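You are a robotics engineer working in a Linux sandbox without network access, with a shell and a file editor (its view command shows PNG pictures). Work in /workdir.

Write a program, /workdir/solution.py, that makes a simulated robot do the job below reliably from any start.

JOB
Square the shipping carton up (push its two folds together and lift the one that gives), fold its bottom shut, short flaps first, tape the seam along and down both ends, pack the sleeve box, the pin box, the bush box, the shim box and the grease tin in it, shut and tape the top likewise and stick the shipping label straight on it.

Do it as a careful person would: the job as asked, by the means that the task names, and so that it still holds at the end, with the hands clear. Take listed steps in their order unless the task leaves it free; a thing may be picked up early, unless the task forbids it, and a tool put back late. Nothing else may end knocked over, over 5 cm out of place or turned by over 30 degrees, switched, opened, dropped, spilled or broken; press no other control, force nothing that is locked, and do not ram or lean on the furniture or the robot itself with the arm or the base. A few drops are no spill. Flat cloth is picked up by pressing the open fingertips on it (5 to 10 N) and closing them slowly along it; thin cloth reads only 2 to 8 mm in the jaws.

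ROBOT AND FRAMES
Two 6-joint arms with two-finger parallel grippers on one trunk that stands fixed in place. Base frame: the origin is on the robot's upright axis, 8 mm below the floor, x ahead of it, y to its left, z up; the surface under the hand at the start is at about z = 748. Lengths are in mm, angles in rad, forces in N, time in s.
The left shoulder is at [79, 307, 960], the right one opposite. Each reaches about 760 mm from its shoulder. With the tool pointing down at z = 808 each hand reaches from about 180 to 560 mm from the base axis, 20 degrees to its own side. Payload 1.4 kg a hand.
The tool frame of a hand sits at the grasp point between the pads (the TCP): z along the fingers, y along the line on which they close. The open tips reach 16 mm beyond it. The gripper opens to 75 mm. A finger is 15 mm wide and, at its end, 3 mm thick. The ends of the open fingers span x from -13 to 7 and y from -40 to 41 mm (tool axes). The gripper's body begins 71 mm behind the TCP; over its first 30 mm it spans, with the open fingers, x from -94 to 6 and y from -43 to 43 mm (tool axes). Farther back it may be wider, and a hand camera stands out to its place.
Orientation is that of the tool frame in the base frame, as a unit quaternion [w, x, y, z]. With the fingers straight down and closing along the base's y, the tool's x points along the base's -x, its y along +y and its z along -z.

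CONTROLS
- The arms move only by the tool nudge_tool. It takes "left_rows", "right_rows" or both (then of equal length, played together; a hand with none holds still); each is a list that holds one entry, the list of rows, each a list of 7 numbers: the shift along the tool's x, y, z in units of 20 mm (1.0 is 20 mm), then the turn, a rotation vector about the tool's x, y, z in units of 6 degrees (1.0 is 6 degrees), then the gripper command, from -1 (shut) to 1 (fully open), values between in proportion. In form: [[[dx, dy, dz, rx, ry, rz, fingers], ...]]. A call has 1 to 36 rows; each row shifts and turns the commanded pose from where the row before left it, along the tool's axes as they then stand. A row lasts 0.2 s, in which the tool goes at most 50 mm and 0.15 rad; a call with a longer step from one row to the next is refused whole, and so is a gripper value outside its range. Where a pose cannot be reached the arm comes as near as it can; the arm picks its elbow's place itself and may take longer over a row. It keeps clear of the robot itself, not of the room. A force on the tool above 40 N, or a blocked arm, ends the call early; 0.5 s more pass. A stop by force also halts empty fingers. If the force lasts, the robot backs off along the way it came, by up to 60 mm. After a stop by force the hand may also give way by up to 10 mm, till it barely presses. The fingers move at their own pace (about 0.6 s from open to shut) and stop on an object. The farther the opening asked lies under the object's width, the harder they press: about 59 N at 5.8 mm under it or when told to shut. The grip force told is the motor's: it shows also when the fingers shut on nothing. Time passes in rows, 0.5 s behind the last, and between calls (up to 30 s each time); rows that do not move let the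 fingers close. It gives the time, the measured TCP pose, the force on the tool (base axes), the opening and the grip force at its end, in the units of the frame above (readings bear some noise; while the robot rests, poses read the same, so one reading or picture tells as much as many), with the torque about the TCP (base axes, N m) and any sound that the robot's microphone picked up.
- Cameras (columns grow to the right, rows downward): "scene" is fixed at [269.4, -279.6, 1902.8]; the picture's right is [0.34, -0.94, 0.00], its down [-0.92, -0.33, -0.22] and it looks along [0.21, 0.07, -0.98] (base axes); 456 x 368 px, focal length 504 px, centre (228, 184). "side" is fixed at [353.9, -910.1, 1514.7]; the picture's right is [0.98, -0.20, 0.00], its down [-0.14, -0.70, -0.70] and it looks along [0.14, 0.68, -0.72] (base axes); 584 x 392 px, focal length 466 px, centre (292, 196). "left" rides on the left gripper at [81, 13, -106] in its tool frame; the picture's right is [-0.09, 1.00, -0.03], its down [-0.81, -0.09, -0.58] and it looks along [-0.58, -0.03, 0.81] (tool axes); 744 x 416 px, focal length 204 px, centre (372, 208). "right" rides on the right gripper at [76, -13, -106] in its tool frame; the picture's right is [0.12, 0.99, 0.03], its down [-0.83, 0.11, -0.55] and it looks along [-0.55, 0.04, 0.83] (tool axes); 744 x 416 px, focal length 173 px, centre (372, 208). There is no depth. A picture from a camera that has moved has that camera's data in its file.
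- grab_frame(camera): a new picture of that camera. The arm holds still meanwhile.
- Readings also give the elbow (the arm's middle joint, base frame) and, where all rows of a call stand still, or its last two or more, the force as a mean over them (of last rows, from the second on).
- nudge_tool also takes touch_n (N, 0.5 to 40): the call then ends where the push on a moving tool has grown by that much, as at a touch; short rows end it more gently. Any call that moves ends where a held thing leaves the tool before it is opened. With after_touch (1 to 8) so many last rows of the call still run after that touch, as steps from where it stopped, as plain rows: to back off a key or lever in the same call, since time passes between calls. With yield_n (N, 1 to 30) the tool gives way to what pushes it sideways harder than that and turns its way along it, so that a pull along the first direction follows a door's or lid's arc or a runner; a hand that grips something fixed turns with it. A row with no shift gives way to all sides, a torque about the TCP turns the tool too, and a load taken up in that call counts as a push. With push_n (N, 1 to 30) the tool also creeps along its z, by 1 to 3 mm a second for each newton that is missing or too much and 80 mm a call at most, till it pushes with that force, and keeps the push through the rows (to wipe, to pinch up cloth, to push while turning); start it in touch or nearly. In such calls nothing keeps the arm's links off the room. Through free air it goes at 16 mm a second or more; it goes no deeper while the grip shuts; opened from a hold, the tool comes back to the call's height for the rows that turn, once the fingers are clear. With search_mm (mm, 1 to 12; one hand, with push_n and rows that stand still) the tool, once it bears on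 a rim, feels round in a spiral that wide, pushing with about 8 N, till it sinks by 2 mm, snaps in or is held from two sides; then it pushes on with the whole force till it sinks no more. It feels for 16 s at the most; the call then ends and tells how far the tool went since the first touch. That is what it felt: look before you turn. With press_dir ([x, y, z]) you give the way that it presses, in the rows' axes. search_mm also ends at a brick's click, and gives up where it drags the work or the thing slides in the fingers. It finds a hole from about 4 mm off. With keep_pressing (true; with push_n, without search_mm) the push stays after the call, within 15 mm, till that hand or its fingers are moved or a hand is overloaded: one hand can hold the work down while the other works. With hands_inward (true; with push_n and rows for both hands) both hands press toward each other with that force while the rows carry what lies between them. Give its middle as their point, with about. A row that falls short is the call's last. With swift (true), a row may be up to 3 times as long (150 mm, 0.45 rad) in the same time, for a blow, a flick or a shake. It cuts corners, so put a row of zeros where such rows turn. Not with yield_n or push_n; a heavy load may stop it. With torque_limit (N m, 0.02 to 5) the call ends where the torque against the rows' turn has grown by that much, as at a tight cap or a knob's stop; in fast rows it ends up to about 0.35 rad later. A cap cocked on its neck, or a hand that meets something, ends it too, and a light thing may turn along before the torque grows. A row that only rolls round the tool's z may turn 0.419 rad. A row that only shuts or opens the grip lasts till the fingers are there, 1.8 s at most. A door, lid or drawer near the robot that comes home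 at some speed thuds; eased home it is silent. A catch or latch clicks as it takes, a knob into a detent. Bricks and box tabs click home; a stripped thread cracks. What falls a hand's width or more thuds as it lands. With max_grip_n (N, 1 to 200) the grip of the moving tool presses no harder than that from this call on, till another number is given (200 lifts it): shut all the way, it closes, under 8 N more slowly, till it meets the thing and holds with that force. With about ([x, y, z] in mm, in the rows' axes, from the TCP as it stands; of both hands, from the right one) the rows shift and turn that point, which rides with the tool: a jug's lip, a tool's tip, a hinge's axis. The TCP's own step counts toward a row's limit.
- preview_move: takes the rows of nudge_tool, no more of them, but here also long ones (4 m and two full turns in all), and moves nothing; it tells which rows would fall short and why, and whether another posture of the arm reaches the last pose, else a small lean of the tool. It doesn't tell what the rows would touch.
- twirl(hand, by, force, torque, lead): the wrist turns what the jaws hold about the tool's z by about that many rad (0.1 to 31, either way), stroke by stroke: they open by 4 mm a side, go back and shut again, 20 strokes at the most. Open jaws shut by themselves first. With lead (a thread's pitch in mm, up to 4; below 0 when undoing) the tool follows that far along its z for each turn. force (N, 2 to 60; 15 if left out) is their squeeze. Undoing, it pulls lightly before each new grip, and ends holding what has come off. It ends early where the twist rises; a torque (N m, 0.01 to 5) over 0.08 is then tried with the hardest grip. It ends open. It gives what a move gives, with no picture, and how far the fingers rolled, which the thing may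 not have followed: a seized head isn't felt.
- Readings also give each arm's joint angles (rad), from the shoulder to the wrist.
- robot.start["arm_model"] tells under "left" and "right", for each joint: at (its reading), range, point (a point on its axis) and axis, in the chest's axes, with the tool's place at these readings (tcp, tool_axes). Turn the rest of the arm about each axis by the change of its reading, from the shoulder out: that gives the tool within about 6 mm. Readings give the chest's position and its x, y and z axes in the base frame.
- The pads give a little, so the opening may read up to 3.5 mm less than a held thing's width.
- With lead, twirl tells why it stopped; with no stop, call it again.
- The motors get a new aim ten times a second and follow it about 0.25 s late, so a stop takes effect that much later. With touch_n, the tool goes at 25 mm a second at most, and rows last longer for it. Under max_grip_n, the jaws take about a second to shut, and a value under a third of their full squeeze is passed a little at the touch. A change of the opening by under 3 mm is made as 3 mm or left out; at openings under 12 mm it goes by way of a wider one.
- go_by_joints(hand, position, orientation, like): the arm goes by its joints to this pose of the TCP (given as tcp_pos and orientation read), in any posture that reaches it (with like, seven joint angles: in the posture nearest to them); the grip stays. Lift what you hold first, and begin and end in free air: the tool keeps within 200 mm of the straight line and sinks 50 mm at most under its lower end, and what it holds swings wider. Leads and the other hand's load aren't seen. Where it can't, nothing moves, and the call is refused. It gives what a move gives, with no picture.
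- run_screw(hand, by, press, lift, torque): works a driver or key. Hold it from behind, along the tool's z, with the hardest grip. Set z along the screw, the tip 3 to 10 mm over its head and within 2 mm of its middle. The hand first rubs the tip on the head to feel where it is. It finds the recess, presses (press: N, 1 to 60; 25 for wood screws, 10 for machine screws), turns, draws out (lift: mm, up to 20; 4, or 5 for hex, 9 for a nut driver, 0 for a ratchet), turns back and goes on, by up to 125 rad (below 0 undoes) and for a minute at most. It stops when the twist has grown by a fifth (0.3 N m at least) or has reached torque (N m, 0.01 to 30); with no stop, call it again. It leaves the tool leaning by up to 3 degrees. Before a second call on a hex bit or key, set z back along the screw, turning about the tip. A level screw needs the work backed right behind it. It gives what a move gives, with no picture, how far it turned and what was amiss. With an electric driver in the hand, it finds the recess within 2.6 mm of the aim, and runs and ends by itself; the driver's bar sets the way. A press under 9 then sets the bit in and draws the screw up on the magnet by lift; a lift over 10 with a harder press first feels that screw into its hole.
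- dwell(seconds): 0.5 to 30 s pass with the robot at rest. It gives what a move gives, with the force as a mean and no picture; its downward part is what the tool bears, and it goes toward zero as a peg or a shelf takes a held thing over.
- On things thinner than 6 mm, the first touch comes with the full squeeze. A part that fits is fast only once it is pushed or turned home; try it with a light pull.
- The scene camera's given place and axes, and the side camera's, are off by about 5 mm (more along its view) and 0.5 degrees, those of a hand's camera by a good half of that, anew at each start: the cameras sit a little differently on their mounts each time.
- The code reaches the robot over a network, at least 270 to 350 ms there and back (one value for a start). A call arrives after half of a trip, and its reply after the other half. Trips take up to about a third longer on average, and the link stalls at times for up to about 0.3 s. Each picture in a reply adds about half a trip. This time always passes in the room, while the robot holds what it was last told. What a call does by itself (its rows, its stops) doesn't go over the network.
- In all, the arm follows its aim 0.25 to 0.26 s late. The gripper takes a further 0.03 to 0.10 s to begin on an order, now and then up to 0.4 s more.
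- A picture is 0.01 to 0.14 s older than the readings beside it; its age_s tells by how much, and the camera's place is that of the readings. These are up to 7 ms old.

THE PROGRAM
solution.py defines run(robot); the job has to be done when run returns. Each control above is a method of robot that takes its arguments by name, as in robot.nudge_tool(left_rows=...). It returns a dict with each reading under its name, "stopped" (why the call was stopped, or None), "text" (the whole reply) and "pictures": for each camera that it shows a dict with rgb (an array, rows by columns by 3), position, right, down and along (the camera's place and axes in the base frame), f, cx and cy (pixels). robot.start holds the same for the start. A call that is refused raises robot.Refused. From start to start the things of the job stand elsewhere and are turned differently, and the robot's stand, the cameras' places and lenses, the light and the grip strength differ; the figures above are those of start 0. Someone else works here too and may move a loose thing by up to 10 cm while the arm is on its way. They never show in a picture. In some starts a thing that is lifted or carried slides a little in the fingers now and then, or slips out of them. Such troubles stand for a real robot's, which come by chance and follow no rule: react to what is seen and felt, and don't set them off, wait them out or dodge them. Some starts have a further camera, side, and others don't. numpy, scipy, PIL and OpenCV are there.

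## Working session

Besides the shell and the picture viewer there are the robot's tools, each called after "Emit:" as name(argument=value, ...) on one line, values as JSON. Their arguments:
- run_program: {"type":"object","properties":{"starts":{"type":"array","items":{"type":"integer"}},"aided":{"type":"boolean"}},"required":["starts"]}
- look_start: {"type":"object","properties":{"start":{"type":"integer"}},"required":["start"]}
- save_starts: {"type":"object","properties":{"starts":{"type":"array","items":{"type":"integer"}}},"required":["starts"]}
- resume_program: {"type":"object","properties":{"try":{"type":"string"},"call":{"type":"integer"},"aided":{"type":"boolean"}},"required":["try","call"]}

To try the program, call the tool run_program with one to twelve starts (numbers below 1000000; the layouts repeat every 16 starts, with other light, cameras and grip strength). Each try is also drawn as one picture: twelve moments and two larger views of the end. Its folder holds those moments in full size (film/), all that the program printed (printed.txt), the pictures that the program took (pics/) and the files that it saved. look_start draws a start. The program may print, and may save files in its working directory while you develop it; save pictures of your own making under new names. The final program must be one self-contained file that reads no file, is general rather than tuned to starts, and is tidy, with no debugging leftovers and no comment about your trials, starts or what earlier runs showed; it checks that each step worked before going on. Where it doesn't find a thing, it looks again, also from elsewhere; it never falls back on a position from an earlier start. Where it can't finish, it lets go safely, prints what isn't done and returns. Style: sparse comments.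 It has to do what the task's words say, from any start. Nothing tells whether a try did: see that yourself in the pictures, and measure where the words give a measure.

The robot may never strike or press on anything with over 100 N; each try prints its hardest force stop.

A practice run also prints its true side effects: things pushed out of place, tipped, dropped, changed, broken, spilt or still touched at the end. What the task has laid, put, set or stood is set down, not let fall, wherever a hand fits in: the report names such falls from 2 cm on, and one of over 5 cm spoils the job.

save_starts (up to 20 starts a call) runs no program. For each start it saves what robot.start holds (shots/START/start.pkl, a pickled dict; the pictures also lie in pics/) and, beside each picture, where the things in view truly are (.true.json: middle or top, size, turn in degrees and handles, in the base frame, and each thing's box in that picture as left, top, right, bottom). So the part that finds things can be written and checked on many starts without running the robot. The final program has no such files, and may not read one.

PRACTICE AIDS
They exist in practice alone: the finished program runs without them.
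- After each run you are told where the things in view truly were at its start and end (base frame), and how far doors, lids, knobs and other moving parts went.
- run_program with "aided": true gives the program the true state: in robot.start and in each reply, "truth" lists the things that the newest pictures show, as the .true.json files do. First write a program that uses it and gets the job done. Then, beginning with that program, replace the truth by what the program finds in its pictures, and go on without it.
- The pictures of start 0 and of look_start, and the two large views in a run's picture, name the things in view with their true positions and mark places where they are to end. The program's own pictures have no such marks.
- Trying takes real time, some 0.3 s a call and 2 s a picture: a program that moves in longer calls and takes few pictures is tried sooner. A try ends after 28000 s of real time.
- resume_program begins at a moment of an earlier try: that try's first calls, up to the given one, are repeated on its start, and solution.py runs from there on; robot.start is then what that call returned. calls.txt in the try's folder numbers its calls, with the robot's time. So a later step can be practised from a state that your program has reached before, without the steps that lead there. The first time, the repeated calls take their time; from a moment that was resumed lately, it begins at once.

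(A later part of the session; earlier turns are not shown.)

```bash
cd /workdir && cat src/job.py
```

```text
def roller_at(point, pull, lean, hold):
    """The tool's pose for the gun's roller at this point, with the handle leant (degrees) the way of the pull."""
    down = -math.cos(lean * DEG) * EZ - math.sin(lean * DEG) * pull
    R = frame(cross(EZ, pull), down)
    return point + R @ (hold[0] - ROLLER), R @ hold[1], 0


def attempts(done, complaint, count=4):
    """Goes round till something is done."""
    for attempt in range(count + 1):
        if done():
            return
        if attempt == count:
            raise Failure(complaint)
        yield attempt


WORK = Gun.hold(20, 180)
FINGER_RIDGES = np.array([(x, y, -40) for x in (0, -35) for y in (-9, 9)])


class Packer(Handler):
    def drag(self, way):
        """Slides the flat carton under the open fingertips."""
        carton, right = self.carton, self.right
        path = [body + t * way for t in (0.3, 0.6, 1) for body in carton.bodies()]

        def pose(t, heading, tilt, across):
            return tip_at(carton.p + t * way + across * carton.ahead + 6.3 * EZ, hand(level(heading), tilt), 75, TIP + 5 * EX)

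        style = self.arrange(lambda *style: [(path, {"right": pose(t, *style)}) for t in (0, 1)],
                             (-40, 0, -40), (70, 20, 40), "slide the carton", path)
        self.travel(right, *shifted(pose(0, *style), 30 * EZ))
        self.go(right, pose(0, *style), at(push=-12 * EZ), at(push=5 * unit(way) - 12 * EZ), speed=40)
        end = pose(1, *style)
        for _ in range(3):
            self.go(right, at(right.aim[0] + (end[0] - right.p) * (1, 1, 0)), speed=40, rest=1)
            note("dragged", right.p - end[0])
        self.go(right, (*end, -12 * EZ), at(push=NO_PUSH), shifted(end, 40 * EZ))
        carton.p = carton.p + way
        self.watch(opening=0)

    def square(self):
        carton = self.carton
        for _ in attempts(lambda: carton.opening > 87 * DEG, "the carton does not stay square", 7):
            for enough in (0.5, 0.4, 0.3) if carton.opening < 6 * DEG else ():
                way = self.site(carton, Packer.push_over, (-100, -120, 0), (170, 120, 0), enough)
                if not way.any():
                    break
                self.drag(way)
            self.push_over()

    def push_over(self):
        """Holds the lower layer by the left fold, and lifts the right fold and pushes it over toward that."""
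        carton, left, right = self.carton, self.left, self.right
        c, u, v = carton.origin(), carton.R[:, 0], carton.R[:, 1]
        first = 1 if carton.opening < 6 * DEG else carton.opening / DEG - 3
        shapes = {angle: carton.opened(angle + 1).bodies() for angle in (first, 134, 90, 60)}

        def pin(along, tilt, lean):
            return tip_at(c + along * u - (112 if first > 20 else 124.5) * v + CARD * EZ, hand(v, tilt, lean, 90))

        def scoop(angle, across, lean, heading, roll):
            R = turn(heading * DEG * EZ) @ hand(v, 0, lean, roll)
            radial, radius = math.cos(angle * DEG) * u + math.sin(angle * DEG) * EZ, max(130, 146 - angle / 2)
            point = c + 110 * u + across * v + CARD * EZ + radius * radial - 6 * cross(radial, v)
            return tip_at(point, R, 75, TIP - 40.5 * EY)

        def plan(*style):
            for angle, blocks in shapes.items():
                yield blocks, {"left": pin(*style[:3]), "right": shifted(scoop(angle, *style[3:]), 16 * u * (angle == first))}

        style = self.arrange(plan, (-20, 30, -25, -36, 34, -30, -20), (30, 40 + first / 5, 15, -20, 50, 20, 20),
                             "square the carton", shapes[134] + 25 * EZ)
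        pose = pin(*style[:3])
        self.travel(left, *shifted(pose, 25 * EZ - 20 * v))
        self.go(left, shifted(pose, 3 * EZ - 10 * v), speed=40)
        self.settle(left, within=1)
        self.go(left, shifted(pose, 3 * EZ + 6 * v), speed=20, rest=1)
        note("pin0", (left.p - pose[0]) @ carton.R)
        self.go(left, shifted(pose, 7 * v - 5 * EZ), speed=20, rest=1)
        note("pin1", (left.p - pose[0]) @ carton.R)
        self.go(left, at(push=1.5 * v - 12 * EZ), rest=1)
        note("pin", (left.p - pose[0]) @ carton.R, ang("w"))
        pose = scoop(first, *style[3:])
        self.travel(right, *shifted(pose, 16 * u + 30 * EZ))
        self.go(right, shifted(pose, 16 * u), speed=30)
        self.settle(right, within=1)
        self.go(right, shifted(pose, 14 * u - 5 * EZ), shifted(pose, -9 * u - 5 * EZ), speed=20, rest=1)
        note("scoop1", (right.p - pose[0]) @ carton.R, ang("w"))
        self.go(right, *[scoop(first + a, *style[3:]) for a in (7, 15, 23)], speed=30)
        note("scoop2", (right.p - right.aim[0]) @ carton.R, ang("w"))
        self.go(right, *[scoop(a, *style[3:]) for a in np.linspace(first + 30, 146, 12)], speed=70, rest=2)
        self.robot.dwell(seconds=3.5)
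        note(ang("w"), (left.p - pin(*style[:3])[0]) @ carton.R)
        self.go(right, *[scoop(a, *style[3:]) for a in range(133, 90, -10)], speed=70)
        self.go(right, shifted(scoop(90, *style[3:]), 45 * u), speed=25)
        self.go(left, at(push=NO_PUSH), at(left.aim[0] + 25 * EZ - 30 * v))
        left.idle = right.idle = True
        vars(carton).update(vars(carton.opened(90)))
        self.watch(*map(carton.opened, (2, 25, 55)), opening=0.15)

    def tip_up(self, x, y, heading):
        """Stands the lying carton on its far end: lifts its upper flap, carries it pinched and eases it over."""
        carton, arm = self.carton, self.right
        u, v, yaw = carton.seam, carton.ahead, carton.turn_to(heading)
        own = carton.bodies() - carton.p
        flap = int(np.argmax(own.mean(1) @ (EZ - v)))
        far, near, half = (own @ v).max(), (own @ v).min(), own[..., 2].max()
        heel, tip = far * v - half * EZ, (near + 22) * v + (half - CARD / 2) * EZ
        first, last = carton.p + heel, vec(x, y, self.rig.table) - turn(yaw * EZ) @ (half * v)
        stages = {}
        for angle in (0, 8, 16, 25, 32, 37, 42, 47, 52, 55, 65, 74, 82, 90):
            t = np.clip((angle - 32) / 20, 0, 1)
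            R = turn(t * yaw * EZ) @ turn(-angle * DEG * u)
            p = first + t * (last - first) - R @ heel + 25 * (25 < angle < 55) * EZ
            stages[angle] = p, R, p + np.delete(own, flap, axis=0) @ R.T

        def pose(angle, style, opening, back=0):
            p, R, _ = stages[angle]
            along, heading = style
            askew = turn((angle - np.clip(angle, 25, 65)) * DEG * u)
            return tip_at(p + R @ (tip + along * u - back * v), R @ askew @ hand(v, 90, heading, -90 * SIGN[arm.side]), opening)

        def plan(*style):
            yield 1.2 - abs(style[0]) / 70
            for angle, opening, back in ((0, 40, 31), (90, 40, 30), (65, 0, 0), (52, 0, 0), (32, 0, 0), (25, 0, 0), (0, 40, 0)):
                yield stages[angle][2], {arm.side: pose(angle, style, opening, back)}

        style = self.arrange(plan, (-50, -40), (50, 40), "stand the carton up",
                             [body for p, R, _ in list(stages.values())[4:] for body in p + own @ R.T])
        self.travel(arm, *pose(0, style, 40, 31))
        self.go(arm, pose(0, style, 40), speed=50)
        self.settle(arm)
        self.go(arm, *[pose(a, style, 16) for a in (0, 8, 16, 25)], speed=50, rest=1)
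        self.grip(arm, 0)
        note(ang("w"), arm.p - arm.aim[0], arm.gap)
        self.go(arm, at(push=1.7 * EZ), *[pose(a, style, 0) for a in (32, 37, 42, 47, 52)], speed=70, spin=0.3, rest=1)
        self.settle(arm, within=4)
        note(ang("w"), arm.p - arm.aim[0], arm.gap)
        self.go(arm, (*pose(55, style, 0), NO_PUSH), pose(65, style, 0), pose(74, style, 0),
                *[pose(a, style, 16) for a in (82, 90)], speed=45, spin=0.3, rest=1)
        note(ang("w"), arm.p - arm.aim[0], arm.gap)
        self.go(arm, at(opening=40), at(), pose(90, style, 40, 35), speed=60)
        arm.idle = True
        before = copy.copy(carton)
        carton.p, carton.R = stages[90][0], stages[90][1] @ carton.R
        self.watch(before, opening=0.1, flaps=0.1)

    def shift(self, x, y, heading, within=21):
        """Slides the standing carton."""
        carton = self.carton
        for _ in range(3):
            yaw, way = carton.turn_to(heading), vec(x, y, carton.p[2]) - carton.p
            if np.linalg.norm(way) < within and abs(yaw) < within / 3 * DEG:
                break
            self.clasp([(carton.p + t * way, turn(t * yaw * EZ), 0) for t in np.linspace(0, 1, 5)], 6 + carton.upper,
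                       (75, 0, 5), (80, 0, 27))

    def lay_over(self):
        """Rolls the standing carton onto its far side."""
        carton = self.carton
        held, stages = carton.p - 20 * carton.ahead, []
        for angle in range(0, 91, 15):
            R = turn(-angle * DEG * carton.seam)
            p = held + 0.6 * angle * carton.ahead
            p[2] = self.rig.table - ((carton.bodies() - held) @ R.T)[..., 2].min() + 8 * (0 < angle < 60)
            stages.append((p, R, 0.9 * (0 < angle < 90)))
        self.clasp(stages, 7, (78, 0, 0), (88, 90, 0))

    def clasp(self, stages, squeeze, low, high):
        """Moves the carton between the left pads and the right fingertips through (held point, turn, lift) stages."""
        carton = self.carton
        u, v, held = carton.seam, carton.ahead, stages[0][0]
        path = [p + (carton.bodies() - held) @ R.T for p, R, _ in stages]
        yaws = [math.atan2(R @ u @ v, R @ u @ u) for _, R, _ in stages]

        def hands(k, style, off=0, force=squeeze):
            p, R, lift = stages[k]
            pitch, spin, up, tilt, lean, roll, follow = style
            pads = R @ turn(spin * DEG * u) @ hand(u, pitch)
            prop = turn((yaws[-1] / 2 + follow * (yaws[k] - yaws[-1] / 2)) * EZ) @ hand(v, tilt, lean, -roll)
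            return {"left": (*tip_at(p + up * EZ - (116 + off) * R @ u, pads, 50), lift * EZ + force * R @ u),
                    "right": (*tip_at(p + up * EZ + (117 + off) * R @ u, prop), lift * EZ - force * R @ u)}

        def plan(*style):
            for k in range(len(stages) - 1, -1, -2):
                yield path[k], hands(k, style)
            for k in (0, -1):
                yield path[k], hands(k, style, 25, 0)

        style = self.arrange(plan, (*low, 0, 25, 0, 0), (*high, 70, 70, 110, 1), "move the carton", np.vstack(path))
        for side, arm in self.arms.items():
            self.travel(arm, *hands(0, style, 25)[side][:3])
        self.move(**hands(0, style, 8, 0), speed=50)
        self.settle(*self.arms.values())
        self.both([hands(0, style, 0, force) for force in range(squeeze + 1)], speed=20)
        for k in range(1, len(stages)):
            self.both([hands(k, style)], speed=50, spin=0.3, rest=1)
        note(ang("w"), self.left.p - self.left.aim[0], self.right.p - self.right.aim[0])
        self.both([hands(-1, style, 0, force) for force in range(squeeze, -1, -1)] + [hands(-1, style, 25, 0)], speed=40)
        self.left.idle = self.right.idle = True
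        before, (p, R, _) = copy.copy(carton), stages[-1]
        carton.p, carton.R = p + R @ (carton.p - held), R @ carton.R
        self.watch(before)

    def bend(self, poses, first, last, force):
        """Follows the flaps from their first angles (one for each hand), pushing as hard as they turn out to need."""
        arms = [self.arms[side] for side in first]
        floor = vec(*first.values())
        angles, forces, asked = floor, np.full(len(arms), force), floor.min()
        for _ in range(13):
            steps = np.linspace(asked, min(last, angles.min() + 12 + asked / 6), 5)[1:]
            asked = steps[-1]
            self.move(**{side: [poses(side, max(a, first[side]), 0, f * min(1, max(a, first[side]) / 12)) for a in steps]
                         for side, f in zip(first, forces)}, speed=40, rest=1)
            lag = vec(*[(arm.aim[0] - arm.p) @ unit(arm.push) for arm in arms])
            angles, forces = np.maximum(asked, floor) - lag, np.clip(forces + 0.09 * lag, 0.4 * force, 2 * force)
            note(" ", round(asked), angles, forces, ang("lbf", "rbf", "fbf", "kbf") if not self.carton.upper else ang("ltf", "rtf", "ftf", "ktf"))
            if asked == last and angles.min() > last - 3:
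                break

    def crease(self, toward, goal, force, slope, low, high, aid=None):
        """Folds two opposite flaps at once, so that the pushes on the carton cancel. The right hand's faces this way."""
        carton = self.carton
        ahead = carton.ahead
        hinges = {side: carton.hinge(s * toward) for side, s in SIGN.items()}
        numbers = [hinge[0] for hinge in hinges.values()]
        whole = carton.bodies()
        rest = np.delete(whole, [3 * k + 1 + carton.upper for k in numbers + [1, 3]], axis=0)

        def plough(style, side):
            """The tool's axes, and its leading finger edge as inward + i upward and along the seam."""
            s = SIGN[side]
            tilt, lean, roll = np.reshape(style[1:], (2, 3))[int(s > 0)]
            R = hand(ahead, tilt, s * lean, -s * roll)
            edge = min(FINGER_RIDGES @ R.T, key=lambda edge: math.atan2(edge[2], -s * edge @ toward))
            return R, edge @ (1j * EZ - s * toward), edge @ carton.seam

        def pose(style, side, angle, off=0, force=0):
            s, (R, edge, along), tilt = SIGN[side], plough(style, side), max(0, slope - angle) * DEG
            point = on_flap(hinges[side], angle, FLAP - 19 * math.cos(tilt), 19 * math.sin(tilt))
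            point += (s * style[0] * min(1, 0.4 + angle / 80) - 19 * along / abs(edge) * (slope > 30)) * carton.seam
            point -= 55 * carton.seam * bool(aid and s < 0)
            inward = -s * toward * math.cos(max(slope, angle) * DEG) - EZ * math.sin(max(slope, angle) * DEG)
            return *tip_at(point - (off + 3) * inward, R), force * inward

        def plan(*style):
            yield 1 - style[0] / 80
            for side in SIGN if slope > 30 else ():
                yield 1.1 - abs(90 - np.angle(plough(style, side)[1], deg=True) - slope) / 15
            for blocks, angle, off in ((rest, goal, 0), (whole, 0, 20), (rest, 0.6 * goal - 15, 20), (rest, 30, 0), (rest, 55, 0)):
                yield blocks, {side: pose(style, side, angle, off) for side in SIGN}
            for up in (0, 70) if aid else ():
                yield (), {"left": pose(style, "left", aid), "right": self.bar(up)}

        def touch(*sides):
            for side in sides:
                self.travel(self.arms[side], *poses(side, 0, 20)[:3])
            self.move(**{side: poses(side, 0, 8) for side in sides}, speed=40)
            self.settle(*[self.arms[side] for side in sides])
            self.move(**{side: poses(side, 0) for side in sides}, speed=20)

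        poses = functools.partial(pose, self.arrange(plan, low, high, "fold the flaps"))
        if aid:
            away = self.hold_down(numbers[0], aid, [poses("left", 0, 20), poses("left", aid)])
            touch("left")
            self.bend(poses, {"left": 0}, aid, force)
            carton.flaps[carton.upper, numbers[0]] = aid * DEG
            self.go(self.right, at(push=NO_PUSH), away, speed=70)
            note("away", ang("ltf", "rtf", "ftf", "ktf"))
            touch("right")
        else:
            touch("left", "right")
        self.bend(poses, {"left": aid or 0, "right": 0}, goal, force)
        self.robot.dwell(seconds=4)
        back = np.linspace(goal, 0.6 * goal - 15, 6)
        self.move(**{side: [poses(side, a, 0, force * max(0, 1 - k / 3)) for k, a in enumerate(back)]
                     + [poses(side, back[-1], 25)] for side in SIGN}, speed=50)
        carton.flaps[carton.upper, numbers] = 0.59 * goal * DEG
        self.left.idle = self.right.idle = True

    def hold_down(self, number, angle, helpers):
        """Lays the right fingers along both short flaps, clear of a long flap at this angle; gives the way out."""
        carton, right = self.carton, self.right
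        ajar = self.obstacles()
        carton.flaps[carton.upper, 1::2] = 88 * DEG
        flaps = carton.flaps.copy()
        flaps[carton.upper] = np.roll([angle, 150, -7, 150], number) * DEG
        blocks = carton.bodies(flaps=flaps)

        def plan(*style):
            for up in (-10, 30, 70):
                yield blocks, {"right": self.bar(up, *style)}
            for helper in helpers:
                yield (), {"right": self.bar(0, *style), "left": helper}

        style = self.arrange(plan, (-60, -24, -30, -22), (-52, 20, 6, 8), "hold the short flaps down", least=-0.2)
        self.travel(right, *self.bar(70, *style), blocks=ajar)
        self.settle(right, within=2.5)
        self.go(right, (*self.bar(0, *style), -5 * EZ), speed=40, rest=1)
        note("bar", right.p - right.aim[0], ang("ltf", "rtf", "ftf", "ktf"))
        return self.bar(70, *style)

    def bar(self, up, along=-52, across=-3, tilt=-15, heading=-6):
        carton = self.carton
        R = turn(-tilt * DEG * carton.seam) @ turn(heading * DEG * EZ) @ hand(carton.seam, -40)
        return tip_at(carton.p + along * carton.seam + across * carton.ahead + (44 + up) * EZ, R)

    def fold_short_flaps(self, goal):
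        self.crease(self.carton.seam, goal, 3.8, 14, (0, *(-10, 15, 60) * 2), (0, *(40, 32, 120) * 2))

    def fold_long_flaps(self, aid=None):
        self.crease(-self.carton.ahead, 90, 5.2, 58, (0, 10, 48, 50, -35, 10, -30), (40, 55, 65, 130, 10, 65, 50), aid)

    def shut_bottom(self):
        self.fold_short_flaps(150)
        self.fold_long_flaps()
        self.watch(flaps=[[0.2], [0]])

    def shut_top(self):
        self.fold_short_flaps(102)
        self.fold_long_flaps(38)
        self.watch(flaps=[[0], [0.2]])

    def pack(self):
        shim, tin, sleeve, pin, bush = self.items
        floor = 2 * CARD
        for item, side in ((sleeve, -1), (pin, 1)):
            self.stow(item, side * (item.size[0] / 2 + 4), floor)
        for item, side in ((tin, 0), (bush, -1), (shim, 1)):
            self.stow(item, side * (item.size[0] / 2 + tin.size[0] / 2 + 6), floor + pin.size[2])

    @persistent
    def stow(self, item, along, height):
        """Sets the item on the carton's middle line."""
        carton, right = self.carton, self.right
        blocks = carton.bodies()
        goal = item.moved(vec(*carton.p[:2], self.rig.table + height) + along * carton.seam, frame(EZ, carton.seam))

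        def way_in(opening, hold, sway, swing):
            return [goal.moved(goal.p + sway * min(1, up / 50) * carton.seam,
                               turn(swing * DEG * max(0, up - 40) / 140 * carton.seam) @ goal.R).held(hold, opening, up)
                    for up in (195 - height, 110, 70, 40, 0)]

        def entry(tilt, flip, offset, sway, swing):
            yield 1 - abs(offset) / 2
            yield (LENGTH / 2 - abs(along + sway) - item.size[0] / 2 - 3) / 8
            for pose in way_in(item.width + 8, item.hold(tilt, 180 * (flip > 0), 0, offset), sway, swing):
                yield blocks, {"right": pose}

        tilt, flip, offset, *style = self.arrange(entry, (8, -1, -1, -12, 0), (30, 1, 1, 12, 16), f"pack the {item.name}",
                                                  least=-0.4)
        hold = functools.partial(item.hold, tilt, offset=offset)
        self.fetch(item, hold, (-180, 180))
        right.hold = hold(180 * (flip > 0))
        path = way_in(0, right.hold, *style)
        self.travel(right, *path[0])
        self.settle(right, within=2.5)
        snap("right", tag="held")
        self.go(right, *path[1:4], speed=70)
        self.put(right, goal, item.width + 8)
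        self.standing.remove(item)
        self.go(right, *way_in(item.width + 8, right.hold, *style)[2::-1], speed=100)
        snap("right", tag="packed")
        right.idle = True

    def tape(self):
        """Rolls the gun up the right end, along the seam and down the left end, while the left hand holds the carton."""
        carton, left, right = self.carton, self.left, self.right
        pull, far, top = -carton.seam, carton.ahead, carton.p + 50 * EZ
        flaps = carton.flaps.copy()
        flaps[carton.upper] = 90 * DEG
        blocks = carton.bodies(flaps=flaps)
        right.edge = (ROLLER - HANDLE) @ WORK[1], EZ @ WORK[1]
        error, low = np.zeros(3), -43 if carton.upper else -51

        def roller(along, up, lean, push=NO_PUSH):
            return *roller_at(top + error + along * pull + up * EZ, pull, lean, WORK), push

        def straddle(up, along, heading, tilt, opening=50):
            return tip_at(top + along * pull + up * EZ, hand(turn(heading * DEG * EZ) @ -pull, tilt), opening, TIP + 5 * EX)

        def steady(up, along, across, heading, tilt, roll):
            R = hand(turn(heading * DEG * EZ) @ -pull, tilt, 0, roll)
            return tip_at(top + along * pull + across * far + up * EZ, R, 0, TIP + 5 * EX)

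        def plan(*style):
            for spot in ((128, low - 6, 55, -5 * pull), (128, 0, 55, -5 * pull), (88, 14, 52, -6 * EZ), (190, low, 25)):
                yield blocks, {"right": roller(*spot), "left": (*steady(3, *style[3:]), -22 * EZ)}
            for spot in ((-150, low, -3), (-45, 14, 10, -6 * EZ), (-128, 0, -3, 5 * pull)):
                yield blocks, {"right": roller(*spot), "left": (*straddle(3, *style[:3]), -16 * EZ)}
            yield blocks, {"left": straddle(62, *style[:3], 70)}
            yield blocks, {"right": roller(20, 14, 28), "left": shifted(steady(25, *style[3:]), 25 * far)}

        def tell(tag):
            r = right.tip - top
            note(" ", tag, vec(r @ pull, r[2], r @ far), ang(), [l for l in self.last["text"].split("\n") if "heard" in l])

        def roll(along, up, lean, push):
            self.go(right, roller(along, up, lean, push), speed=30, spin=0.2, rest=1)
            tell((along, up))
            miss = top + along * pull + up * EZ - right.tip
            if abs(miss @ unit(push)) > 16:
                raise Failure("the roller has left the carton")
            error[:] += 0.6 * (miss - (miss @ unit(push)) * unit(push))

        style = self.arrange(plan, (15, -20, 35, -40, 30, -70, 35, -40), (65, 20, 62, 50, 50, 0, 68, 40), "tape the seam")
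        self.travel(left, *straddle(62, *style[:3], 70))
        carton.flaps = flaps
        self.settle(left)
        self.go(left, straddle(36, *style[:3], 70), (*straddle(0, *style[:3]), -16 * EZ), speed=25, rest=1)
        self.travel(right, *roller(-150, low, -3)[:3])
        self.go(right, roller(-132, low, -3), speed=30)
        self.settle(right)
        self.go(right, roller(-126, low, -3), at(push=5 * pull), speed=20, rest=2)
        tell("on")
        roll(-126, -10, -3, 5 * pull)
        self.go(right, roller(-126, 0, -3, 4 * pull), roller(-122, 20, 0, 2 * pull), roller(-80, 20, 5), speed=25, rest=1)
        self.settle(right, within=3)
        tell("over")
        self.go(right, roller(-80, 12, 5), at(push=-6 * EZ), speed=20, rest=1)
        tell("top")
        error += (right.tip - top - error - 10 * EZ) * EZ
        roll(-80, 12, 5, -6 * EZ)
        roll(-45, 12, 10, -6 * EZ)
        self.go(left, at(push=NO_PUSH), shifted(straddle(30, *style[:3]), 20 * pull))
        self.travel(left, *shifted(steady(25, *style[3:]), 25 * far))
        for along, lean in ((0, 22), (50, 38), (88, 52)):
            roll(along, 12, lean, -6 * EZ)
        self.go(left, steady(15, *style[3:]), steady(0, *style[3:]), at(push=-22 * EZ), speed=40)
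        for along, force in ((105, 5), (112, 4), (119, 3), (126, 2)):
            self.go(right, roller(along, 12, 55, -force * EZ), speed=20, spin=0.2, rest=1)
            tell(along)
        error *= 0
        self.go(right, roller(134, -12, 55), speed=25, rest=1)
        self.settle(right, within=3)
        tell("off")
        self.go(right, roller(126, -12, 55), speed=25)
        roll(126, -12, 55, -5 * pull)
        roll(126, -32, 55, -5 * pull)
        roll(126, low - 6, 55, -5 * pull)
        self.go(right, roller(135, low - 6, 45), roller(170, low, 20), roller(240, low, 10), speed=60, spin=0.3, rest=1)
        tell("cut")
        self.go(left, at(push=NO_PUSH), steady(40, *style[3:]))
        right.edge = FINGER_EDGE
        left.idle = True

    @persistent
    def take_gun(self, gun):
        self.fetch(gun, lambda heading: WORK, (180, 180), self.reserved)
        self.right.idle = True

    def stick_label(self):
        """Lays the label along the front flap, free end first, and presses it on."""
        left, right, carton, label = self.left, self.right, self.carton, self.label
        blocks = carton.bodies()
        goal, u = carton.p + 50 * EZ - 38 * carton.R[:, 2], carton.seam

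        def grasp(along, tilt, heading, roll):
            return hand(turn(heading * DEG * EZ) @ along, tilt, 0, math.copysign(90, roll))

        def pinch(back, up, opening, *style):
            return tip_at(label.p - (42 + back) * label.R[:, 1] + (75 + up) * EZ, grasp(label.R[:, 1], *style), opening)

        def lay(angle, opening, back, _, *style):
            point = goal + (57 - back - 101 * math.cos(angle * DEG)) * u + 101 * math.sin(angle * DEG) * EZ
            return tip_at(point, grasp(u, 62, *style), opening)

        def dab(along, up, heading, tilt, roll):
            return tip_at(goal + along * u + up * EZ, hand(level(heading), tilt, 0, roll))

        def plan(*style):
            yield 1 - abs(style[1]) / 60
            for back in (35, 0):
                yield blocks, {"left": pinch(back, 0, 30, *style[:3])}
            yield blocks, {"left": lay(50, 0, 0, *style[:3])}
            for along in (45, 0):
                yield blocks, {"right": dab(along, 2, *style[3:]), "left": lay(4, 0, 0, *style[:3])}

        def press(along):
            self.go(right, at(push=NO_PUSH), at(right.aim[0] + 12 * EZ), dab(along, 12, *style[3:]), dab(along, 0, *style[3:]),
                    at(push=-8 * EZ), speed=40, rest=3)

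        style = self.arrange(plan, (60, -25, -1, 0, 0, -90), (90, 25, 1.1, 120, 35, 90), "stick the label on")
        self.travel(left, *pinch(35, 0, 30, *style[:3]))
        self.settle(left)
        snap("left", tag="label")
        self.go(left, pinch(0, 0, 30, *style[:3]), speed=40, rest=1)
        self.settle(left)
        self.grip(left, 0)
        self.go(left, *[pinch(back, up, 0, *style[:3]) for back, up in ((0, 15), (5, 35), (15, 70), (20, 110))], speed=40, rest=1)
        snap("left", tag="label")
        left.carried = placed(np.c_[np.linspace((0, 20, -12), (0, 85, -45), 3), np.full(3, 38)], TIP, left.aim[1].T @ label.R)
        self.travel(left, *shifted(lay(50, 0, 0, *style[:3]), 45 * EZ))
        left.unload()
        self.settle(left)
        snap("left", tag="label")
        self.go(left, *[lay(a, 0, 0, *style[:3]) for a in (50, 40, 30, 20, 10, 4)], speed=35, rest=1)
        self.settle(left)
        self.travel(right, *dab(45, 25, *style[3:]))
        self.settle(right)
        for along in (45, 22, 0):
            press(along)
        self.go(left, lay(7, 10, 0, *style[:3]), rest=3)
        self.go(left, lay(7, 10, 40, *style[:3]), speed=30, rest=1)
        self.withdraw(left)
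        for along in (-22, -45):
            press(along)
        self.go(right, at(push=NO_PUSH), dab(-45, 60, *style[3:]))
        right.idle = True

    def prepare(self):
        self.survey()

    def lay_out(self):
        """Decides where the carton is to be folded and taped, and clears that part of the table."""
        self.home = copy.copy(self.gun)
        far = max(0, 77 - self.bench.inland(vec(400, -170, 0)))
        self.spot = vec(420 + far, far - 185, 6 - far / 8)
        self.tape_spot = vec(452 + far / 2, min(-215, self.label.p[1] - 205), 40)
        ghost = Carton(self.carton.p, self.carton.R, 90)
        ghost.flaps[0] = 90 * DEG
        self.spot += self.site(ghost.placed(*self.spot, self.rig.table, 270), Packer.turn_for_tape, (-25, -55, -6), (25, 10, 6), 0.25)
        self.reserved = [block(vec(0, -440, self.rig.table), 800 * EX, 560 * EY, 100 * EZ)]
        self.clear(cubes(ghost.placed(*self.spot, self.rig.table, 270).solid() + (0, 0, 0, 55)), self.gun)

    def stand_up(self, turned=0):
        spot = self.spot + (0, 0, turned)
        for _ in attempts(lambda: not self.carton.lying, "the carton does not stand up"):
            self.tip_up(*spot)
        self.shift(*spot, 35)

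    def turn_for_tape(self):
        self.shift(*self.tape_spot)

    def seal(self):
        self.take_gun(self.gun)
        self.tape()

    def park(self):
        self.set_aside(self.gun)
        self.watch()

    def turn_over(self):
        spot = vec(max(440, self.spot[0]), -200, 8)
        spot += self.site(self.carton.placed(*spot, self.rig.table), Packer.lay_over, (-25, -110, -10), (40, 50, 12))
        for _ in attempts(lambda: self.carton.lying, "the carton does not turn over"):
            self.shift(*spot)
            self.lay_over()
        self.stand_up(12)

    def return_gun(self):
        gun, home = self.gun, self.home
        for _ in attempts(lambda: not self.right.load and np.abs(gun.solid() - home.solid()).max() < 40, "the gun is not back"):
            self.put_back(gun, home)
            self.locate(gun)
        self.watch()

    def finish(self):
        self.withdraw(self.left, self.right)
```

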